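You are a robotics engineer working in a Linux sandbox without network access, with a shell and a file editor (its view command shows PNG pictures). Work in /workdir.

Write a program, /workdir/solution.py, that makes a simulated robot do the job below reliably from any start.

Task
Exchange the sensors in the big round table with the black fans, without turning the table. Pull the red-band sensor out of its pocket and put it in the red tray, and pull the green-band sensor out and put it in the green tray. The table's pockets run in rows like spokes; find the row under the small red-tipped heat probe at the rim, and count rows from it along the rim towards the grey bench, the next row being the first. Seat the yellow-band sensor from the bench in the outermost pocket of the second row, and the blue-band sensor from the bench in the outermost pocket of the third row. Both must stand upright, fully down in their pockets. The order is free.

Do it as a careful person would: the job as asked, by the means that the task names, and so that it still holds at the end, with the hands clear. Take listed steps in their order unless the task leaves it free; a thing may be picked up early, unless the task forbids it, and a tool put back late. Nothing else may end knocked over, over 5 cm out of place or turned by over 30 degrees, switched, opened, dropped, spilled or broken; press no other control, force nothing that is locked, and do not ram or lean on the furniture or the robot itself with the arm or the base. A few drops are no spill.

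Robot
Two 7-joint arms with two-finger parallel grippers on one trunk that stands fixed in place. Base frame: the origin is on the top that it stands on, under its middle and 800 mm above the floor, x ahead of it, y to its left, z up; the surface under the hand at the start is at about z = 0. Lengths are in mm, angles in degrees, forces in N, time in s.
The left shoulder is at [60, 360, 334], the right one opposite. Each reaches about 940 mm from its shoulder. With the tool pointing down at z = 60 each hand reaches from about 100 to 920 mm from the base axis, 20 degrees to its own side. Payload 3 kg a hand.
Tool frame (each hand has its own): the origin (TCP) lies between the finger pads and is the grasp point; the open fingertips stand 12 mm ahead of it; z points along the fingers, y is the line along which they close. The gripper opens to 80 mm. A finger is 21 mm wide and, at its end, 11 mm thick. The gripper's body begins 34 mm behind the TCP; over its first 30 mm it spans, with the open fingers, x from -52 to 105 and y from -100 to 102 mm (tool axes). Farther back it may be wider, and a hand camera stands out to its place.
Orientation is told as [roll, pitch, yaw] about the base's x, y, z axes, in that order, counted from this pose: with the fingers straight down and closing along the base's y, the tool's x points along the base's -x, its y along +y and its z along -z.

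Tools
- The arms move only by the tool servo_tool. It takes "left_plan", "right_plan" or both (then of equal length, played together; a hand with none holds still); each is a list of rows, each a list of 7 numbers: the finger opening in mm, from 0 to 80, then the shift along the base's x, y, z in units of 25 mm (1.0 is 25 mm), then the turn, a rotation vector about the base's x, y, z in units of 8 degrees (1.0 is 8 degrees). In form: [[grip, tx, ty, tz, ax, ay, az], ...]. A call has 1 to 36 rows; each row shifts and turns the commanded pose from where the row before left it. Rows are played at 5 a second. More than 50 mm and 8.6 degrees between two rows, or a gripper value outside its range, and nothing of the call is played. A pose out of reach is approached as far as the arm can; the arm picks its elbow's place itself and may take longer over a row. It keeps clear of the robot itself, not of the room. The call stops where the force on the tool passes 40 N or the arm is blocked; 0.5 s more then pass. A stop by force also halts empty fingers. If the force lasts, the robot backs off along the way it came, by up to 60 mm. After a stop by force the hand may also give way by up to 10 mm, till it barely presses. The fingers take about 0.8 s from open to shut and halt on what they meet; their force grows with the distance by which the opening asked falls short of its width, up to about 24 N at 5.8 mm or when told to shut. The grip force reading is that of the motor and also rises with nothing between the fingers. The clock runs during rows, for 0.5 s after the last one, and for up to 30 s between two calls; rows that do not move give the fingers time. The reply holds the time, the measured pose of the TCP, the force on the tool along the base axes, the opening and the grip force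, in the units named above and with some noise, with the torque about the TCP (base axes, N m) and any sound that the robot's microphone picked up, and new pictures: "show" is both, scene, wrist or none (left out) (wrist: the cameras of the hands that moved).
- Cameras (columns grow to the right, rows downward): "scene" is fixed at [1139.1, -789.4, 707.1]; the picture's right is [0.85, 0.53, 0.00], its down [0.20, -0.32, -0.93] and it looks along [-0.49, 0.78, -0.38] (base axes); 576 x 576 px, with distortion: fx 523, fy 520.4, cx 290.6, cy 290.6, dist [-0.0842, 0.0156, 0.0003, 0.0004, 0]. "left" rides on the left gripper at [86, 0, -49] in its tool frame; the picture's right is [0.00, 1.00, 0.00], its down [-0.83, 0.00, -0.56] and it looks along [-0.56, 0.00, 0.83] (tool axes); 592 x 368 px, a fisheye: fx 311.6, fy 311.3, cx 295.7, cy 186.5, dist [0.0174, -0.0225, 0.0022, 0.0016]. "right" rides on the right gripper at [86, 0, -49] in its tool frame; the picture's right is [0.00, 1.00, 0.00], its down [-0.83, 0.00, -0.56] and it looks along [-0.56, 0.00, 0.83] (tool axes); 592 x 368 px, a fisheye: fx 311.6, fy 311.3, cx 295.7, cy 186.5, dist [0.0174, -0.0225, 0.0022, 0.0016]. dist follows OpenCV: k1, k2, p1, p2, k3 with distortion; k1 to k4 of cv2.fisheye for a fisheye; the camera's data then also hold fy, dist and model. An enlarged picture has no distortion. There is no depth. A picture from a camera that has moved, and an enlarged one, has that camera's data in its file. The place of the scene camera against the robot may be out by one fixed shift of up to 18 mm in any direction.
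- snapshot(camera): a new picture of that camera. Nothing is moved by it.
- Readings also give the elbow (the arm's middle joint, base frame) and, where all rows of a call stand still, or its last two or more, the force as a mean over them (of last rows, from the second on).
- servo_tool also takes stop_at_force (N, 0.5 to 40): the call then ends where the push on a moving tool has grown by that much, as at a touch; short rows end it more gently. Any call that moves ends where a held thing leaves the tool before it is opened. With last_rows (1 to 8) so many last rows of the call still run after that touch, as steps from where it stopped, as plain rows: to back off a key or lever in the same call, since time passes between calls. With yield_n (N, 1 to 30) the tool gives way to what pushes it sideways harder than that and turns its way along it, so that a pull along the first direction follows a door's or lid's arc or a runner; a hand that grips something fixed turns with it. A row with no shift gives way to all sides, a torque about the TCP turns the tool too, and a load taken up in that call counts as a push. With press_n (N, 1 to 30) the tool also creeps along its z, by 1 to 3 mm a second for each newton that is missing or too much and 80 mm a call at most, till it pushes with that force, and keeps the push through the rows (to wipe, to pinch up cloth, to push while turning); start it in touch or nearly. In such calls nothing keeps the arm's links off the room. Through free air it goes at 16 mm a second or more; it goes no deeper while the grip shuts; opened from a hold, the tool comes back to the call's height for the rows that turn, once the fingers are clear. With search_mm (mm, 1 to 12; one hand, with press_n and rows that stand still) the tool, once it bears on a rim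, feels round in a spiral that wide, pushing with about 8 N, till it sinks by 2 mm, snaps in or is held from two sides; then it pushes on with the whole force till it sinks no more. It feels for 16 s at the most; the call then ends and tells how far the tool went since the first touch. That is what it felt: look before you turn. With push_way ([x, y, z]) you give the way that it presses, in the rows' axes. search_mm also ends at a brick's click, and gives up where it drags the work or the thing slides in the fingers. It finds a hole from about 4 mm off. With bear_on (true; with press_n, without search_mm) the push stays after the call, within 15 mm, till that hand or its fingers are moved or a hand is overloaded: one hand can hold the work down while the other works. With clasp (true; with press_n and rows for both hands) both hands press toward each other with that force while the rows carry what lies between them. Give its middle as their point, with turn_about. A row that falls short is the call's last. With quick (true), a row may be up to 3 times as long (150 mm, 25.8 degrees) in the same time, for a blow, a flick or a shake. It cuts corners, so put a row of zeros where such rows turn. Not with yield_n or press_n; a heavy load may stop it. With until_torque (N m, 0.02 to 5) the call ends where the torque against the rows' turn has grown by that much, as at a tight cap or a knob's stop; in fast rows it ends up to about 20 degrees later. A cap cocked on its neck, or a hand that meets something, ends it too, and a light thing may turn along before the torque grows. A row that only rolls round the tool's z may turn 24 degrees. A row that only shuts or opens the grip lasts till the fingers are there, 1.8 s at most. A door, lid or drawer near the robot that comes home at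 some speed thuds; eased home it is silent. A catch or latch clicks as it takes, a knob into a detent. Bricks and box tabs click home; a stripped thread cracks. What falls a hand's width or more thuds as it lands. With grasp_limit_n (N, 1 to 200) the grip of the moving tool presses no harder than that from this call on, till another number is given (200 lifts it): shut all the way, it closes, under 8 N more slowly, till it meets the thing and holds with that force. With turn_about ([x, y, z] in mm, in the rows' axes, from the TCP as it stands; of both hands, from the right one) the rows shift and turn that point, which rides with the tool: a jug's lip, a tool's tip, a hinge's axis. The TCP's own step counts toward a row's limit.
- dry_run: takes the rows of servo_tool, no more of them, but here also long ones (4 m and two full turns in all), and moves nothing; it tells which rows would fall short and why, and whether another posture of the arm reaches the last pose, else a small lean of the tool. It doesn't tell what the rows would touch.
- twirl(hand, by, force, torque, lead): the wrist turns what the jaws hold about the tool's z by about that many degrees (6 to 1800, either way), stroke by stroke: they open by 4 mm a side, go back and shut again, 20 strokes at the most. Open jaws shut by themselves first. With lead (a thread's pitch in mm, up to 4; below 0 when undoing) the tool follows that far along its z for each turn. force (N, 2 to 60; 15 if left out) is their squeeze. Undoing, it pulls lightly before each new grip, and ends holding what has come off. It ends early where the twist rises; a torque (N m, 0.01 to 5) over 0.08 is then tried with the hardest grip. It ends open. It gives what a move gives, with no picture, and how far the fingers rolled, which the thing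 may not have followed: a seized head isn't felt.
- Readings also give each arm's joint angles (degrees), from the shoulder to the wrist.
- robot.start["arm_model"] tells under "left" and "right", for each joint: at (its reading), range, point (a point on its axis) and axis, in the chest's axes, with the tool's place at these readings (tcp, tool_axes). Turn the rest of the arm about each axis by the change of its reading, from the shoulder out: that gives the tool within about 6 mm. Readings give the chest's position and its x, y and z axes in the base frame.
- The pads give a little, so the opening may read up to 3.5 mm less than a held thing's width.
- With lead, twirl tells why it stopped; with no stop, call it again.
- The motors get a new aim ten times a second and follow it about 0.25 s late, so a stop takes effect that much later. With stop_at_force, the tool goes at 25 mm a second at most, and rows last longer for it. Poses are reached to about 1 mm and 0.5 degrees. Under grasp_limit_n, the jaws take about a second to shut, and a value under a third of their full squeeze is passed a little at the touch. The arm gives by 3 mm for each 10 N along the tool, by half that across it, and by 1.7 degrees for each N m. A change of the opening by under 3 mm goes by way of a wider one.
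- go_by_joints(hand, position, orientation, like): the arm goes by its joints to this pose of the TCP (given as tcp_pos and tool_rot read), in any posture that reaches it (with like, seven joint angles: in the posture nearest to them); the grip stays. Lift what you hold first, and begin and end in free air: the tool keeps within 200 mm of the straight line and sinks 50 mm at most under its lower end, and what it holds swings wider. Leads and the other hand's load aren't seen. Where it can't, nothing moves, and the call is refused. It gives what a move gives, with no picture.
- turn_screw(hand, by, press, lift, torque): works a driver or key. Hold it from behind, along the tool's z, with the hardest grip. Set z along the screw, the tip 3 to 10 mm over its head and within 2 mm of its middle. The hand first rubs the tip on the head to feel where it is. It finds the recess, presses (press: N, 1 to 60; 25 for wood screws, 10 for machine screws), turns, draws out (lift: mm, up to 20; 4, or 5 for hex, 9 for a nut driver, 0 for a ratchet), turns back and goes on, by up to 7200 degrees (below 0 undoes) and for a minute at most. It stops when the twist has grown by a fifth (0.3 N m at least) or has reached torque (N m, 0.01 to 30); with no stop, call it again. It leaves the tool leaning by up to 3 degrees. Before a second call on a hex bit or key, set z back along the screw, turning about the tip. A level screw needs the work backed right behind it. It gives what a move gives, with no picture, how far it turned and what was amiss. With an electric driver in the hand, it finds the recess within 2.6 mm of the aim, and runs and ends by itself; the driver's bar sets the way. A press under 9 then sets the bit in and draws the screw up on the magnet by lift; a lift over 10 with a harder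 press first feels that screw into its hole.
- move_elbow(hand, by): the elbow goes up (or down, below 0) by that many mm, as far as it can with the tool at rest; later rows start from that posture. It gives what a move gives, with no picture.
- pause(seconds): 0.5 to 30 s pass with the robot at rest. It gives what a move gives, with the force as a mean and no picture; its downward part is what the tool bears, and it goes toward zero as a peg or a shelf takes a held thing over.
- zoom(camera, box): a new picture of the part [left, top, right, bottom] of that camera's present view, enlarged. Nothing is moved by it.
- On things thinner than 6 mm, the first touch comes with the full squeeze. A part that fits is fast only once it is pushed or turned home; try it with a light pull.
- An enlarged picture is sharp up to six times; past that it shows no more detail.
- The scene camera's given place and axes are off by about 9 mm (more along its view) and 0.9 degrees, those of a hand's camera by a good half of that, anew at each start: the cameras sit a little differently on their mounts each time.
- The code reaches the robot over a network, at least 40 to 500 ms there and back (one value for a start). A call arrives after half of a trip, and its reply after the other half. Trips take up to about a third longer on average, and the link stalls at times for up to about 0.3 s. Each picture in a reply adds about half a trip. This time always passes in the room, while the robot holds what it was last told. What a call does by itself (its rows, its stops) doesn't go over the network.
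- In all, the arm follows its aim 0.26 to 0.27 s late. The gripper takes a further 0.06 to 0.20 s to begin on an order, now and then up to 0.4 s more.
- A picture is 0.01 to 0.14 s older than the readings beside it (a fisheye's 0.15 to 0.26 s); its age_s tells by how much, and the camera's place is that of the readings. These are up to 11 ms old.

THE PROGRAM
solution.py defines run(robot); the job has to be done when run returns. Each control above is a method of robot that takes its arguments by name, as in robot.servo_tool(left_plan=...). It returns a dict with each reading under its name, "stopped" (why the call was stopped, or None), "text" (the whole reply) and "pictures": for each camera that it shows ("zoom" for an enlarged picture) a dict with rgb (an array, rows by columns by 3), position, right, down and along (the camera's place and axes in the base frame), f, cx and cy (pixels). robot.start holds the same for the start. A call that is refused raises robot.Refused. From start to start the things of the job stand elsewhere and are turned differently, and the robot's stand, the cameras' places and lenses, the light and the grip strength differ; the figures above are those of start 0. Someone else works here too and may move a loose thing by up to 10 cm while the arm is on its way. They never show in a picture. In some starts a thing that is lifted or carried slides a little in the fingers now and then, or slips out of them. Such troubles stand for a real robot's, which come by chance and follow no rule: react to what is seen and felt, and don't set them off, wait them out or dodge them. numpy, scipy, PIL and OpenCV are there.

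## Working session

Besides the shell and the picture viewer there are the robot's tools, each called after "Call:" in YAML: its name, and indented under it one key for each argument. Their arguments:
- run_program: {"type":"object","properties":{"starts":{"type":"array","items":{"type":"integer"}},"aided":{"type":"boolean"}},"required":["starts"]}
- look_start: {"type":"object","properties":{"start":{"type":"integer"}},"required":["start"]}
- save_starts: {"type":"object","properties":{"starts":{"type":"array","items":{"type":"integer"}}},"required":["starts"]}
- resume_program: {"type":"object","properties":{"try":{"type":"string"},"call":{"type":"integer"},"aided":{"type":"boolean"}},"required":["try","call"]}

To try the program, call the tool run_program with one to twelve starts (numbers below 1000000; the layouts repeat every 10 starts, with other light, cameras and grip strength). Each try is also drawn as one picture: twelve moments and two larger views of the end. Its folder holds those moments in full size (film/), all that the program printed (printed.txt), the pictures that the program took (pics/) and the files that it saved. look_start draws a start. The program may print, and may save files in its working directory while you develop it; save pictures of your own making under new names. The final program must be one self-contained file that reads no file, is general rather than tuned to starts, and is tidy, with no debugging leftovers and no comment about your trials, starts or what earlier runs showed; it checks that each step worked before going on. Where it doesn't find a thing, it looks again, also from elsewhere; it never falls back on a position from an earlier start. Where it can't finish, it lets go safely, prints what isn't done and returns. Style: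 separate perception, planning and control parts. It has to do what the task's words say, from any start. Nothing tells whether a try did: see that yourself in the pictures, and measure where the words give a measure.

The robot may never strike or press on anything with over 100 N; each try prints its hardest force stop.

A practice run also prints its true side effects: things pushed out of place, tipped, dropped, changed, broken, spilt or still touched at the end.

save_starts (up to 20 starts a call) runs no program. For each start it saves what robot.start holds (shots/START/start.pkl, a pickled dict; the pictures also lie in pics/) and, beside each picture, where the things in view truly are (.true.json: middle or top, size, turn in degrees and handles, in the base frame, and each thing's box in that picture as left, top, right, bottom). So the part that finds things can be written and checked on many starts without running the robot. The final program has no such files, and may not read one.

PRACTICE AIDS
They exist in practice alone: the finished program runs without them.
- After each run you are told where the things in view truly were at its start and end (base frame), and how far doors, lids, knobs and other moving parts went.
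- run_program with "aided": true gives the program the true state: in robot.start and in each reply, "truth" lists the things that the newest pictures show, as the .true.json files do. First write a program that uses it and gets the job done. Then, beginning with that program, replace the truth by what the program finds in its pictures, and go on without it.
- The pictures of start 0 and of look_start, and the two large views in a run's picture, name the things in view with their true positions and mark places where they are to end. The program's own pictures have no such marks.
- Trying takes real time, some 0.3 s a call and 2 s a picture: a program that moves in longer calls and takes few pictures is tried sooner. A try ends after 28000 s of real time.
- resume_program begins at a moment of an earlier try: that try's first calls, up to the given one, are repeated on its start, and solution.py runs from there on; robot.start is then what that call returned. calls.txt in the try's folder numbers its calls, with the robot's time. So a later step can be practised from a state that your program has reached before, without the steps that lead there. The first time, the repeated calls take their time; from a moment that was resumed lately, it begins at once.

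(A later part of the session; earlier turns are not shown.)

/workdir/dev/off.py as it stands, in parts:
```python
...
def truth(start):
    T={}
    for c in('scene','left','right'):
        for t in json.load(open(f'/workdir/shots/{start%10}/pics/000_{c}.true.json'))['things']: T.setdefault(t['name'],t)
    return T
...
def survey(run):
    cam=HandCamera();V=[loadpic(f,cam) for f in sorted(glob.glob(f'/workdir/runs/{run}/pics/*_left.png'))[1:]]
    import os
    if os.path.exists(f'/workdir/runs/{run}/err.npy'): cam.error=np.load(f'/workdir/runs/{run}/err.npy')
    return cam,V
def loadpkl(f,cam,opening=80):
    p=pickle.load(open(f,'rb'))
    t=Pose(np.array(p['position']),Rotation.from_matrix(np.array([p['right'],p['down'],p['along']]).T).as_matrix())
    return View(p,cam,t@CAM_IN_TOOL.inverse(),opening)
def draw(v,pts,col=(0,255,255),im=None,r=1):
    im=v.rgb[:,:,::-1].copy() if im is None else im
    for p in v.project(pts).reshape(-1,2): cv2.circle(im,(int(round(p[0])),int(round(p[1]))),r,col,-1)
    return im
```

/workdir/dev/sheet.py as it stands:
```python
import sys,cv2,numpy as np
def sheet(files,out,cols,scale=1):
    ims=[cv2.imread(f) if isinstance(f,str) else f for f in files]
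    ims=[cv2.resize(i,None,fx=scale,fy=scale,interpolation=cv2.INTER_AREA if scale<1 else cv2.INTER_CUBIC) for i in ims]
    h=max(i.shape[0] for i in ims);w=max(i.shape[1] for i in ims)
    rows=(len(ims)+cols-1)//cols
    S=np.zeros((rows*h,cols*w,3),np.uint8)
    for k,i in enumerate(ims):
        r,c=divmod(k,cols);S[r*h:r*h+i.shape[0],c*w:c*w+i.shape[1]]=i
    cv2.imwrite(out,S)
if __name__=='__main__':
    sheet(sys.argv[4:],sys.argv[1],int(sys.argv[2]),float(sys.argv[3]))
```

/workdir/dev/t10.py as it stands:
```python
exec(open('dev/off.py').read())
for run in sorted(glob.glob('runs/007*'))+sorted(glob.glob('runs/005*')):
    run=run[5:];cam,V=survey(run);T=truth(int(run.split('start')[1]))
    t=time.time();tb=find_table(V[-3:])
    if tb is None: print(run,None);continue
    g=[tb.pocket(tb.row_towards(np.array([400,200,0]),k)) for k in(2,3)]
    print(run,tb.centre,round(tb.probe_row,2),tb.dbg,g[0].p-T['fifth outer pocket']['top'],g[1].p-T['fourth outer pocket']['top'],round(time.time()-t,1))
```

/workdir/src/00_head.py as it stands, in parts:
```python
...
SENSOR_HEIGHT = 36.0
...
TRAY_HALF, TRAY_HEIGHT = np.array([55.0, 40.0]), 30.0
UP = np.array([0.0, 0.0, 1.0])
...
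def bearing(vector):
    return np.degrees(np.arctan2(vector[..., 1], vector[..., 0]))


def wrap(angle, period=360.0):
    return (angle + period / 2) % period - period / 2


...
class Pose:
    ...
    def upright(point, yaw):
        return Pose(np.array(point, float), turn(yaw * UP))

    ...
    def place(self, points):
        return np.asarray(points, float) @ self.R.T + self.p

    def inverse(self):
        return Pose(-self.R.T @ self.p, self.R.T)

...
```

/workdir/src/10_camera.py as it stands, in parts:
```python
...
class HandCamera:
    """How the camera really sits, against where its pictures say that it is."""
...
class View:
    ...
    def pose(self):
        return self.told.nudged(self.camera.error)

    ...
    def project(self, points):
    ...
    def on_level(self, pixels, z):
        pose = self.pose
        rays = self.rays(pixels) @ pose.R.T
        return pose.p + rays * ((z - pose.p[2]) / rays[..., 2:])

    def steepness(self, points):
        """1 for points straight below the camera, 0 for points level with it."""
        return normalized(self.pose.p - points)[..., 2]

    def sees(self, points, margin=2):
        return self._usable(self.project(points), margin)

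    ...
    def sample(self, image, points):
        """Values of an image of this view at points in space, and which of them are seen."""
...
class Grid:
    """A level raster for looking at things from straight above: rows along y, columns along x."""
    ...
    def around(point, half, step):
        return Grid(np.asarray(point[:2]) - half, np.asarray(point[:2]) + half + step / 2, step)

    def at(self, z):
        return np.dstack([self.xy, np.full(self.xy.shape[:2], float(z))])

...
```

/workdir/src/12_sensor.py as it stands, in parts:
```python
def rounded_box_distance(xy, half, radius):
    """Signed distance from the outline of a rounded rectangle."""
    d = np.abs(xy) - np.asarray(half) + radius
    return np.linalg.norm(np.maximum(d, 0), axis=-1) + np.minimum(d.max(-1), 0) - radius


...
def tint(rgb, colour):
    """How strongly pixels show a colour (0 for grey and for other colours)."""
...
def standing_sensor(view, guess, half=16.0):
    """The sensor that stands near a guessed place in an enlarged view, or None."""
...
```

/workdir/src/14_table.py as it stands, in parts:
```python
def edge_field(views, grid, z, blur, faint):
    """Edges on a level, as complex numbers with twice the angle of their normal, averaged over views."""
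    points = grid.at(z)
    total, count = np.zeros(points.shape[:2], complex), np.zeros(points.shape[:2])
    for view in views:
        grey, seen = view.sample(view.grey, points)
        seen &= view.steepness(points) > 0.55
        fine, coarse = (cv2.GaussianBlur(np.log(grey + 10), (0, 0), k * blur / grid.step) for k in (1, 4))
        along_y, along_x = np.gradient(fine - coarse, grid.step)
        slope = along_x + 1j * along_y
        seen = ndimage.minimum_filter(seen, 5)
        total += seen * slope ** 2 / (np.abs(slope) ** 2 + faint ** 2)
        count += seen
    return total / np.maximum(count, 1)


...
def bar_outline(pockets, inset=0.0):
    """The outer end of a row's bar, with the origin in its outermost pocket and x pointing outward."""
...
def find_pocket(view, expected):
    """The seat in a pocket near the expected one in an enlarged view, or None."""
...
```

View /workdir/dev/a.png

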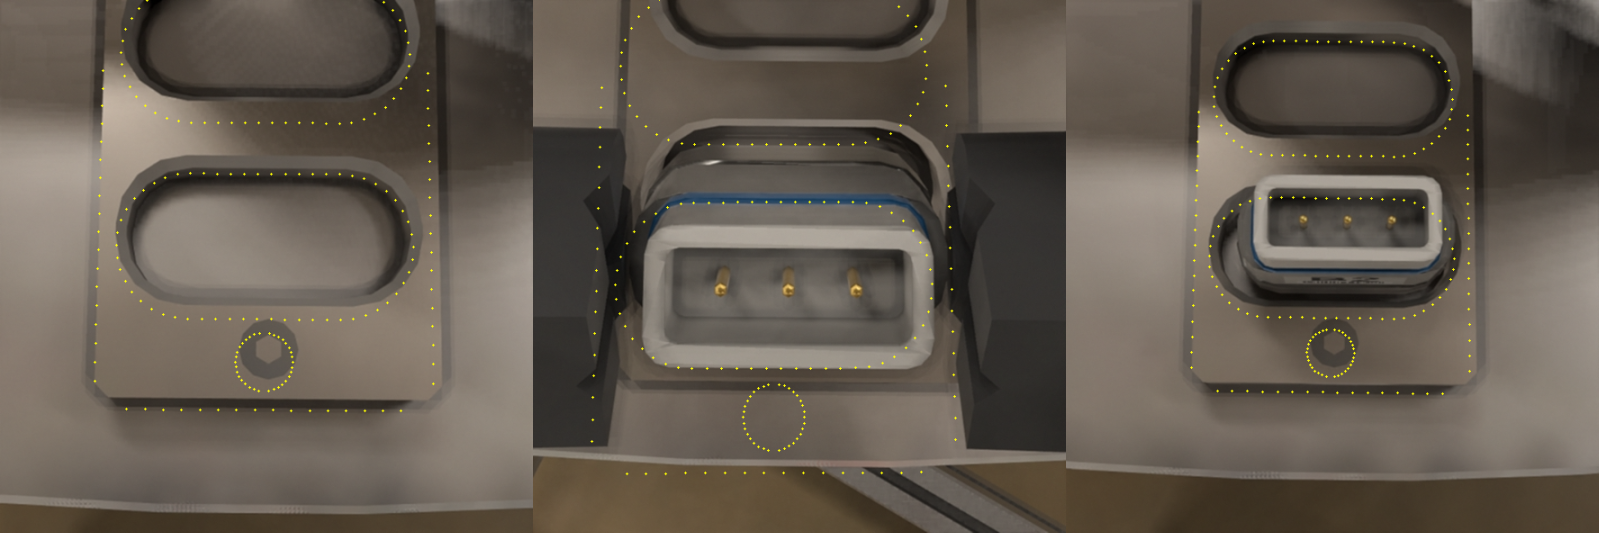

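```bash
cd /workdir && cat > dev/t11.py <<'E'
exec(open('dev/off.py').read())
cam=HandCamera();cam.error=np.array([0,0,4.8,0,0,0.])
v=loadpkl(f'runs/004_start5/s3z.pkl',cam,46);s=standing_sensor(v,v.on_level(v.size/2,151)-27*UP);print(s.pose.p)
ims=[]
for n in('s0z','s3z'):
    v=loadpkl(f'runs/004_start5/{n}.pkl',cam,26 if n!='s3z' else 44)
    t=time.time();p=find_pocket(v,Pose.upright([*s.pose.p[:2],124],-151.7+90));print(time.time()-t,p and(p.p,p.yaw))
    if p is None: continue
    o=bar_outline(2);pts=o.points*np.exp(1j*np.radians(p.yaw-90))
    ims.append(draw(v,p.p+np.c_[pts.real,pts.imag,0*pts.real+8]))
grid=Grid.around(p.p,42,.15);f=edge_field([v],grid,132,.2,.08);ims.append(cv2.cvtColor((abs(f)*255).astype(np.uint8),cv2.COLOR_GRAY2BGR))
sheet(ims,'dev/a.png',3,0.9)
E
python dev/t11.py
```

```text
[857.06 341.22 124.2 ]
[-0.23  1.16 -0.9   1.  ] 0.7384297307455034
1.8431425094604492 (array([856.79, 342.37, 124.29]), -62.6)
[-0.45  1.2  -0.8   0.99] 0.7766402708068612
0.7743504047393799 (array([856.77, 342.49, 122.5 ]), -62.49999999999999)
```

View /workdir/dev/a.png

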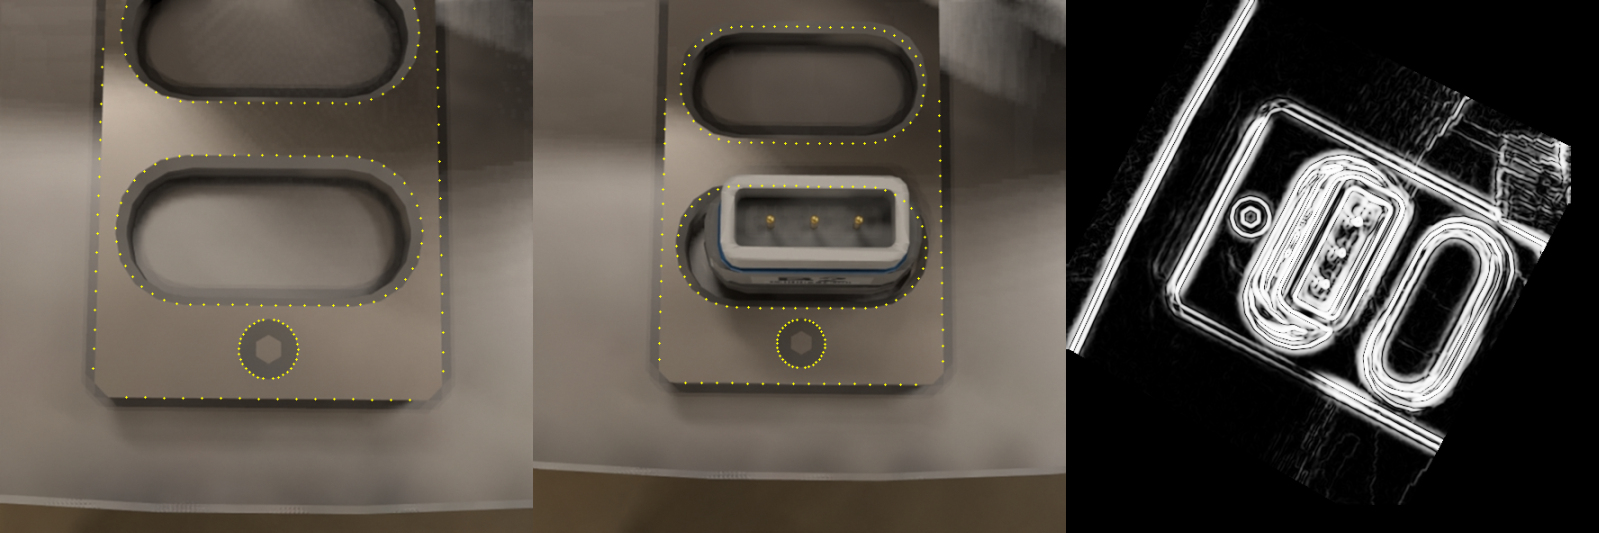

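```bash
cd /workdir && python - <<'E'
p='/workdir/src/14_table.py';s=open(p).read()
s=s.replace('''        fine, coarse = (cv2.GaussianBlur(np.log(grey + 10), (0, 0), k * blur / grid.step) for k in (1, 4))
        along_y, along_x = np.gradient(fine - coarse, grid.step)
''','''        along_y, along_x = np.gradient(cv2.GaussianBlur(np.log(grey + 10), (0, 0), blur / grid.step), grid.step)
''')
s=s.replace("(np.abs(slope) ** 2 + faint ** 2)","(ndimage.maximum_filter(np.abs(slope), 5) ** 2 + faint ** 2)")
open(p,'w').write(s)
E
python dev/t11.py; python dev/t10.py | head -4
cat > dev/t12.py <<'E'
exec(open('dev/off.py').read())
cam,V=survey('007_start29');T=truth(29)
ims=[]
for vi,c in((1,'red'),(1,'green'),(3,'red'),(3,'green'),(4,'green'),(7,'red'),(2,'red'),(5,'green')):
    v=V[vi];t=T[c+' sorting tray'];P=Pose.upright([t['centre'][0]-.8,t['centre'][1]-.7,0],t['yaw'])
    px=v.project(P.p+15*UP).astype(int);x0,y0=np.maximum(px-60,0)
    im=cv2.resize(v.rgb[y0:y0+120,x0:x0+120,::-1],None,fx=3.2,fy=3.2,interpolation=cv2.INTER_CUBIC)
    m=tint(v.rgb,c)[y0:y0+120,x0:x0+120];print(c,np.percentile(m[m>0],[5,25,50,90]))
    for z,col in((30,(0,255,255)),(0,(255,255,0))):
        for q in v.project(P.place([[a*55,b*40,z] for a in(1,-1) for b in(1,-1)])): cv2.circle(im,tuple(((q-[x0,y0]+.5)*3.2).astype(int)),2,col,-1)
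    ims.append(im)
sheet(ims,'dev/b.png',4)
E
python dev/t12.py
```

```text
[857.06 341.22 124.2 ]
[-0.27  1.13 -1.    1.  ] 0.59330309356217
1.7997410297393799 (array([856.78, 342.35, 124.07]), -62.699999999999996)
[-0.2   1.27 -1.1   1.  ] 0.5477676801722936
0.6292994022369385 (array([856.78, 342.46, 124.7 ]), -62.79999999999999)
007_start23 [1294.72  728.14  120.  ] -121.74 (0.23217455664946413, array([0.  , 0.  , 0.65])) [1.11 1.53 0.  ] [1.31 1.41 0.  ] 1.2
007_start26 [1298.48  569.89  120.  ] -122.7 (0.2454375845930499, array([0.  , 0.  , 0.47])) [-0.25 -0.11  0.  ] [1.17 0.56 0.  ] 1.0
007_start28 [1246.28  673.5   120.  ] -122.15 (0.23222515895302567, array([0.  , 0.  , 0.66])) [ 0.5  -0.33  0.  ] [ 1.21 -0.11  0.  ] 1.6
007_start29 [1297.28  617.76  120.  ] -122.87 (0.24390777403827474, array([0.  , 0.  , 0.54])) [-2.36 -1.04  0.  ] [-0.71 -0.23  0.  ] 1.4
red [0.28 0.45 0.57 1.16]
green [0.2  0.28 0.33 0.86]
red [0.32 0.48 0.6  1.16]
green [0.19 0.27 0.33 0.81]
green [0.19 0.26 0.32 0.87]
red [0.34 0.78 0.84 1.08]
red [0.21 0.6  0.74 1.14]
green [0.2  0.33 0.47 0.76]
```

View /workdir/dev/b.png

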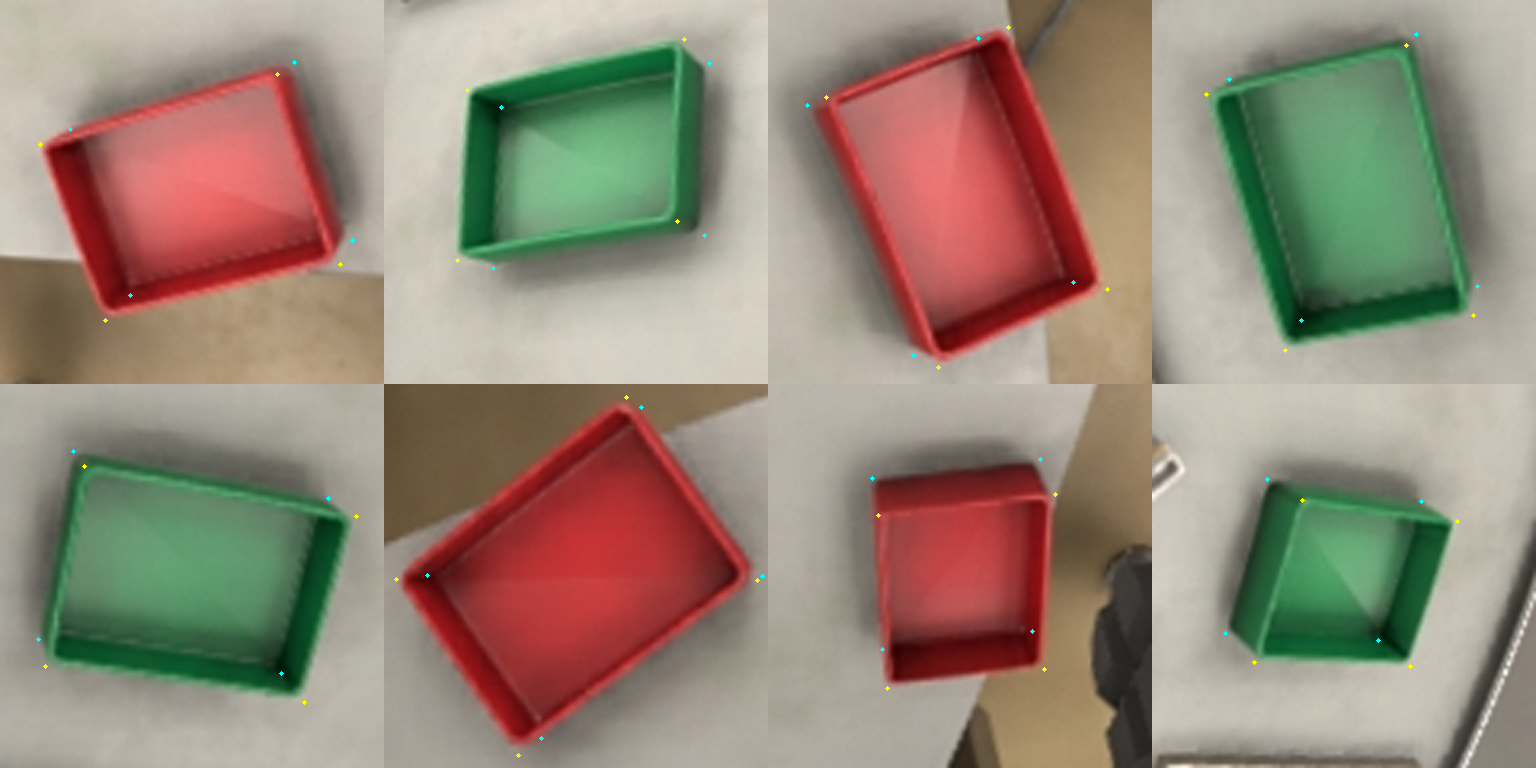

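```bash
cd /workdir && cat > src/16_bench.py <<'E'


def find_tray(view, colour):
    """The pose of the tray of a colour, from its outline in a wide view, or None."""
    mask = (tint(cv2.GaussianBlur(view.rgb, (0, 0), 0.8), colour) > 0.2) & view.free
    mask = cv2.morphologyEx(mask.astype(np.uint8), cv2.MORPH_CLOSE, np.ones((3, 3), np.uint8))
    clear = ndimage.binary_erosion(view.free, iterations=3)
    for contour in sorted(cv2.findContours(mask, cv2.RETR_EXTERNAL, cv2.CHAIN_APPROX_NONE)[0], key=len)[:-4:-1]:
        hull = cv2.convexHull(contour)
        pixels = np.array([pixel for pixel in contour[::2, 0]
                           if clear[pixel[1], pixel[0]] and cv2.pointPolygonTest(hull, pixel.tolist(), True) < 2.5])
        if len(pixels) < 40:
            continue
        rays = np.array([view.on_level(pixels, z) for z in np.linspace(0, TRAY_HEIGHT, 7)])
        if view.steepness(rays[-1]).min() < 0.45 or np.ptp(rays[-1], axis=0).max() > 200:
            continue

        def misses(x):
            local = Pose.upright([x[0], x[1], 0], x[2]).inverse().place(rays)
            return rounded_box_distance(local[..., :2], TRAY_HALF - 0.5, 5.0).min(0)

        middle, _, angle = cv2.minAreaRect(rays[3, :, :2].astype(np.float32))
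        fit = min((least_squares(misses, [*middle, angle + extra], loss="soft_l1") for extra in (0, 90)),
                  key=lambda result: result.cost)
        near = np.abs(fit.fun) < 3
        sectors = np.unique(bearing(rays[3, near] - [*fit.x[:2], 0]) // 20)
        if near.mean() > 0.85 and len(sectors) >= 13:
            return Pose.upright([*fit.x[:2], 0], fit.x[2])
    return None


def height_map(views, grid):
    """Height of what stands on the bench: the level at which the views' patterns agree."""
    levels = np.arange(0, 150, 6.0)
    images = [np.log(cv2.GaussianBlur(view.grey, (0, 0), 0.8) + 20) for view in views]
    agreement = []
    for z in levels:
        points = grid.at(z)
        total, squares, count = np.zeros((3, *points.shape[:2]), np.float32)
        for view, image in zip(views, images):
            patch, seen = view.sample(image, points)
            seen = ndimage.minimum_filter(seen & (view.steepness(points) > 0.6), 7)
            patch -= cv2.blur(patch, (5, 5))
            patch *= seen / np.sqrt(cv2.blur(patch ** 2, (5, 5)) + 0.015 ** 2)
            total, squares, count = total + patch, squares + patch ** 2, count + seen
        pairs = count * (count - 1)
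        agreement.append(cv2.blur((total ** 2 - squares) / (pairs + 3) * (count > 2), (5, 5)))
    agreement = np.array(agreement)
    best = agreement.max(0)
    sure = (best > 0.3) & (best > agreement[:3].max(0) + 0.1)
    return ndimage.median_filter(levels[agreement.argmax(0)] * sure, 3), best
E
cat > dev/t13.py <<'E'
exec(open('dev/off.py').read())
ims=[]
for run in sorted(glob.glob('runs/007*')):
    run=run[5:];cam,V=survey(run);T=truth(int(run.split('start')[1]))
    for c in('red','green'):
        t=T[c+' sorting tray'];R=[find_tray(v,c) for v in V]
        print(run,c,' '.join('-' if r is None else '(%.0f %.0f %.0f)'%(*(r.p[:2]-t['centre'][:2]),wrap(r.yaw-t['yaw'],180)) for r in R))
    g=Grid([0,-250],[800,850],3.);t=time.time();h,b=height_map(V[:8],g);print(time.time()-t)
    im=cv2.applyColorMap(np.clip(h*2,0,255).astype(np.uint8),cv2.COLORMAP_JET)
    S=np.array([np.where(s[...,None],a,np.nan) for a,s in(v.sample(v.rgb.astype(np.float32),g.at(0)) for v in V[:8])])
    o=np.nan_to_num(np.nanmedian(S,0))[:,:,::-1].astype(np.uint8)
    im=np.where(h[...,None]>0,im,o);ims+=[im[::-1]]
sheet(ims,'dev/a.png',4,1.45)
E
python dev/t13.py 2>&1 | grep -v -i warn
```

```text
  o=np.nan_to_num(np.nanmedian(S,0))[:,:,::-1].astype(np.uint8)
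007_start23 red - (-0 -1 0) (-1 1 1) (-0 2 0) (1 2 0) (1 1 1) - (1 2 0) - - -
007_start23 green - - - (-1 1 0) - - - - - - -
5.595096826553345
007_start26 red - (0 -2 0) - (0 -1 0) (2 -1 -0) (1 -1 0) - (2 -1 1) - - -
007_start26 green - (-1 -2 1) - (1 1 0) (1 0 0) - - (1 1 1) - - -
5.366774559020996
007_start28 red - (-0 -3 -0) (-1 -2 -0) (-0 0 -0) (1 -0 0) (1 -2 -0) - (1 0 -1) - - -
007_start28 green - - - (-0 0 0) (1 1 1) - - - - - -
5.801945447921753
007_start29 red (-0 -2 0) (-1 -2 -0) (-2 -0 -1) (-1 0 -0) - - (-1 -1 0) (-0 -0 0) - - -
007_start29 green - (-2 -2 -1) - (-2 -0 -0) (-0 -0 -0) - - (-1 -0 1) - - -
4.827429294586182
```

View /workdir/dev/a.png

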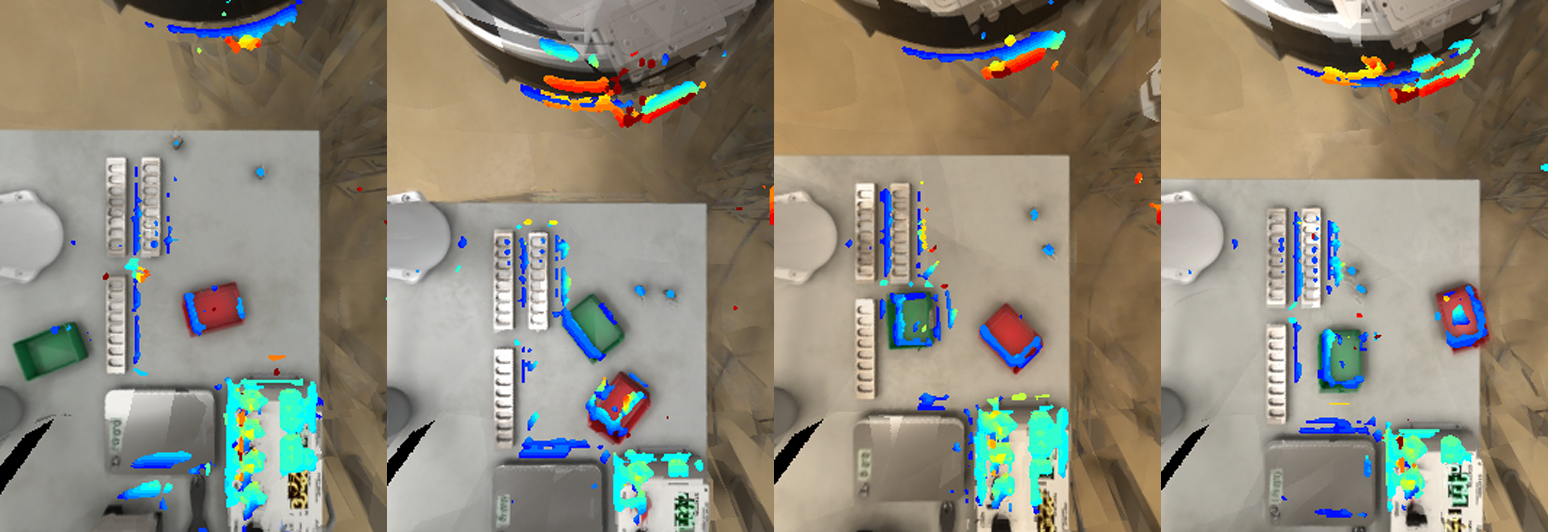

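```bash
cd /workdir && python - <<'E'
p='/workdir/src/16_bench.py';s=open(p).read()
i=s.index("    agreement = np.array(agreement)")
s=s[:i]+'''    agreement = np.array(agreement)
    level, row, column = np.nonzero(agreement > 0.3)
    points, strength = np.c_[grid.xy[row, column], levels[level]], agreement[level, row, column]
    votes = np.zeros(len(points))
    for view in views:
        seen = view.sees(points) & (view.steepness(points) > 0.6)
        pixels = tuple((view.project(points[seen]) // 3).astype(int).T)
        best_on_ray = np.zeros(view.size // 3 + 1)
        np.maximum.at(best_on_ray, pixels, strength[seen])
        votes[seen] += np.where(strength[seen] > best_on_ray[pixels] - 0.02, 1, -1)
    heights = np.zeros(grid.xy.shape[:2])
    np.maximum.at(heights, (row[votes > 1], column[votes > 1]), levels[level[votes > 1]])
    return ndimage.median_filter(heights, 3), 0
'''
open(p,'w').write(s)
E
sed -i 's/^    for c in(.red.,.green.):/    for c in():/' dev/t13.py; python dev/t13.py 2>&1 | grep -v -i warn
```

```text
  o=np.nan_to_num(np.nanmedian(S,0))[:,:,::-1].astype(np.uint8)
6.38160514831543
5.627803087234497
8.21452021598816
7.370670318603516
```

View /workdir/dev/a.png

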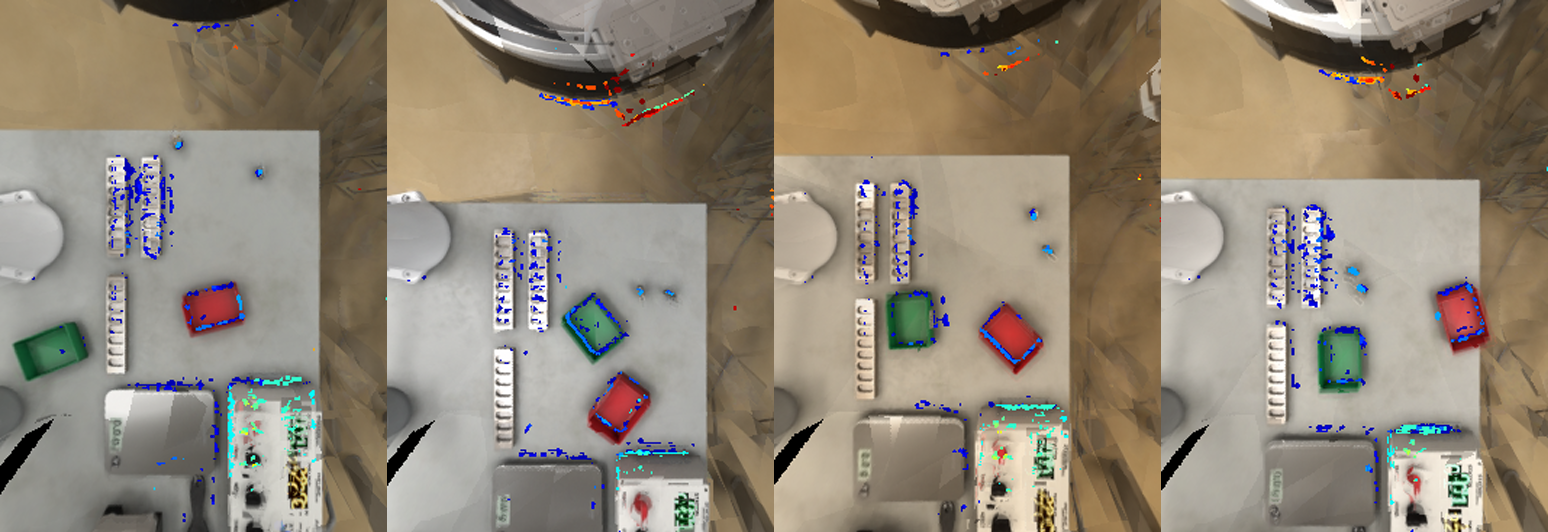

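```bash
cd /workdir && python - <<'E'
p='/workdir/src/16_bench.py';s=open(p).read()
i=s.index("def height_map")
s=s[:i]+'''def level_agreement(views, points):
    """How well the patterns of several views agree on a level raster."""
    total, squares, count = np.zeros((3, *points.shape[:2]), np.float32)
    for view in views:
        patch, seen = view.sample(np.log(cv2.GaussianBlur(view.grey, (0, 0), 0.8) + 20), points)
        seen = ndimage.minimum_filter(seen & (view.steepness(points) > 0.6), 7)
        patch -= cv2.blur(patch, (5, 5))
        patch *= seen / np.sqrt(cv2.blur(patch ** 2, (5, 5)) + 0.015 ** 2)
        total, squares, count = total + patch, squares + patch ** 2, count + seen
    return cv2.blur((total ** 2 - squares) / (count * (count - 1) + 3) * (count > 2), (5, 5))


def fixture_heights(views, grid):
    """Heights of what is taller than the loose things, from the levels at which the views agree."""
    levels = np.arange(0, 150, 6.0)
    agreement = np.array([level_agreement(views, grid.at(z)) for z in levels])
    level, row, column = np.nonzero(agreement > 0.3)
    points, strength = np.c_[grid.xy[row, column], levels[level]], agreement[level, row, column]
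    votes = np.zeros(len(points))
    for view in views:
        seen = view.sees(points) & (view.steepness(points) > 0.6)
        pixels = tuple((view.project(points[seen]) // 3).astype(int).T)
        best_on_ray = np.zeros(view.size // 3 + 1)
        np.maximum.at(best_on_ray, pixels, strength[seen])
        votes[seen] += np.where(strength[seen] > best_on_ray[pixels] - 0.03, 1, -1)
    heights = np.zeros(grid.xy.shape[:2])
    np.maximum.at(heights, (row[votes > 0], column[votes > 0]), levels[level[votes > 0]])
    tall = heights > SENSOR_HEIGHT + 8
    clusters, count = ndimage.label(ndimage.maximum_filter(tall, 7))
    tall &= np.r_[0, ndimage.sum_labels(tall, clusters, np.arange(count) + 1)][clusters] > 80
    return ndimage.grey_dilation(ndimage.grey_closing(ndimage.grey_opening(heights * tall, 2), 25), 3)
'''
open(p,'w').write(s)
p='/workdir/dev/t13.py';s=open(p).read()
s=s.replace("h,b=height_map","h=fixture_heights").replace("print(time.time()-t)","print(time.time()-t);np.save(f'dev/h{run[-1]}.npy',h)");open(p,'w').write(s)
E
python dev/t13.py 2>&1 | grep -v -i warn
```

```text
  o=np.nan_to_num(np.nanmedian(S,0))[:,:,::-1].astype(np.uint8)
7.424679517745972
5.390859842300415
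5.40959358215332
5.7490081787109375
```

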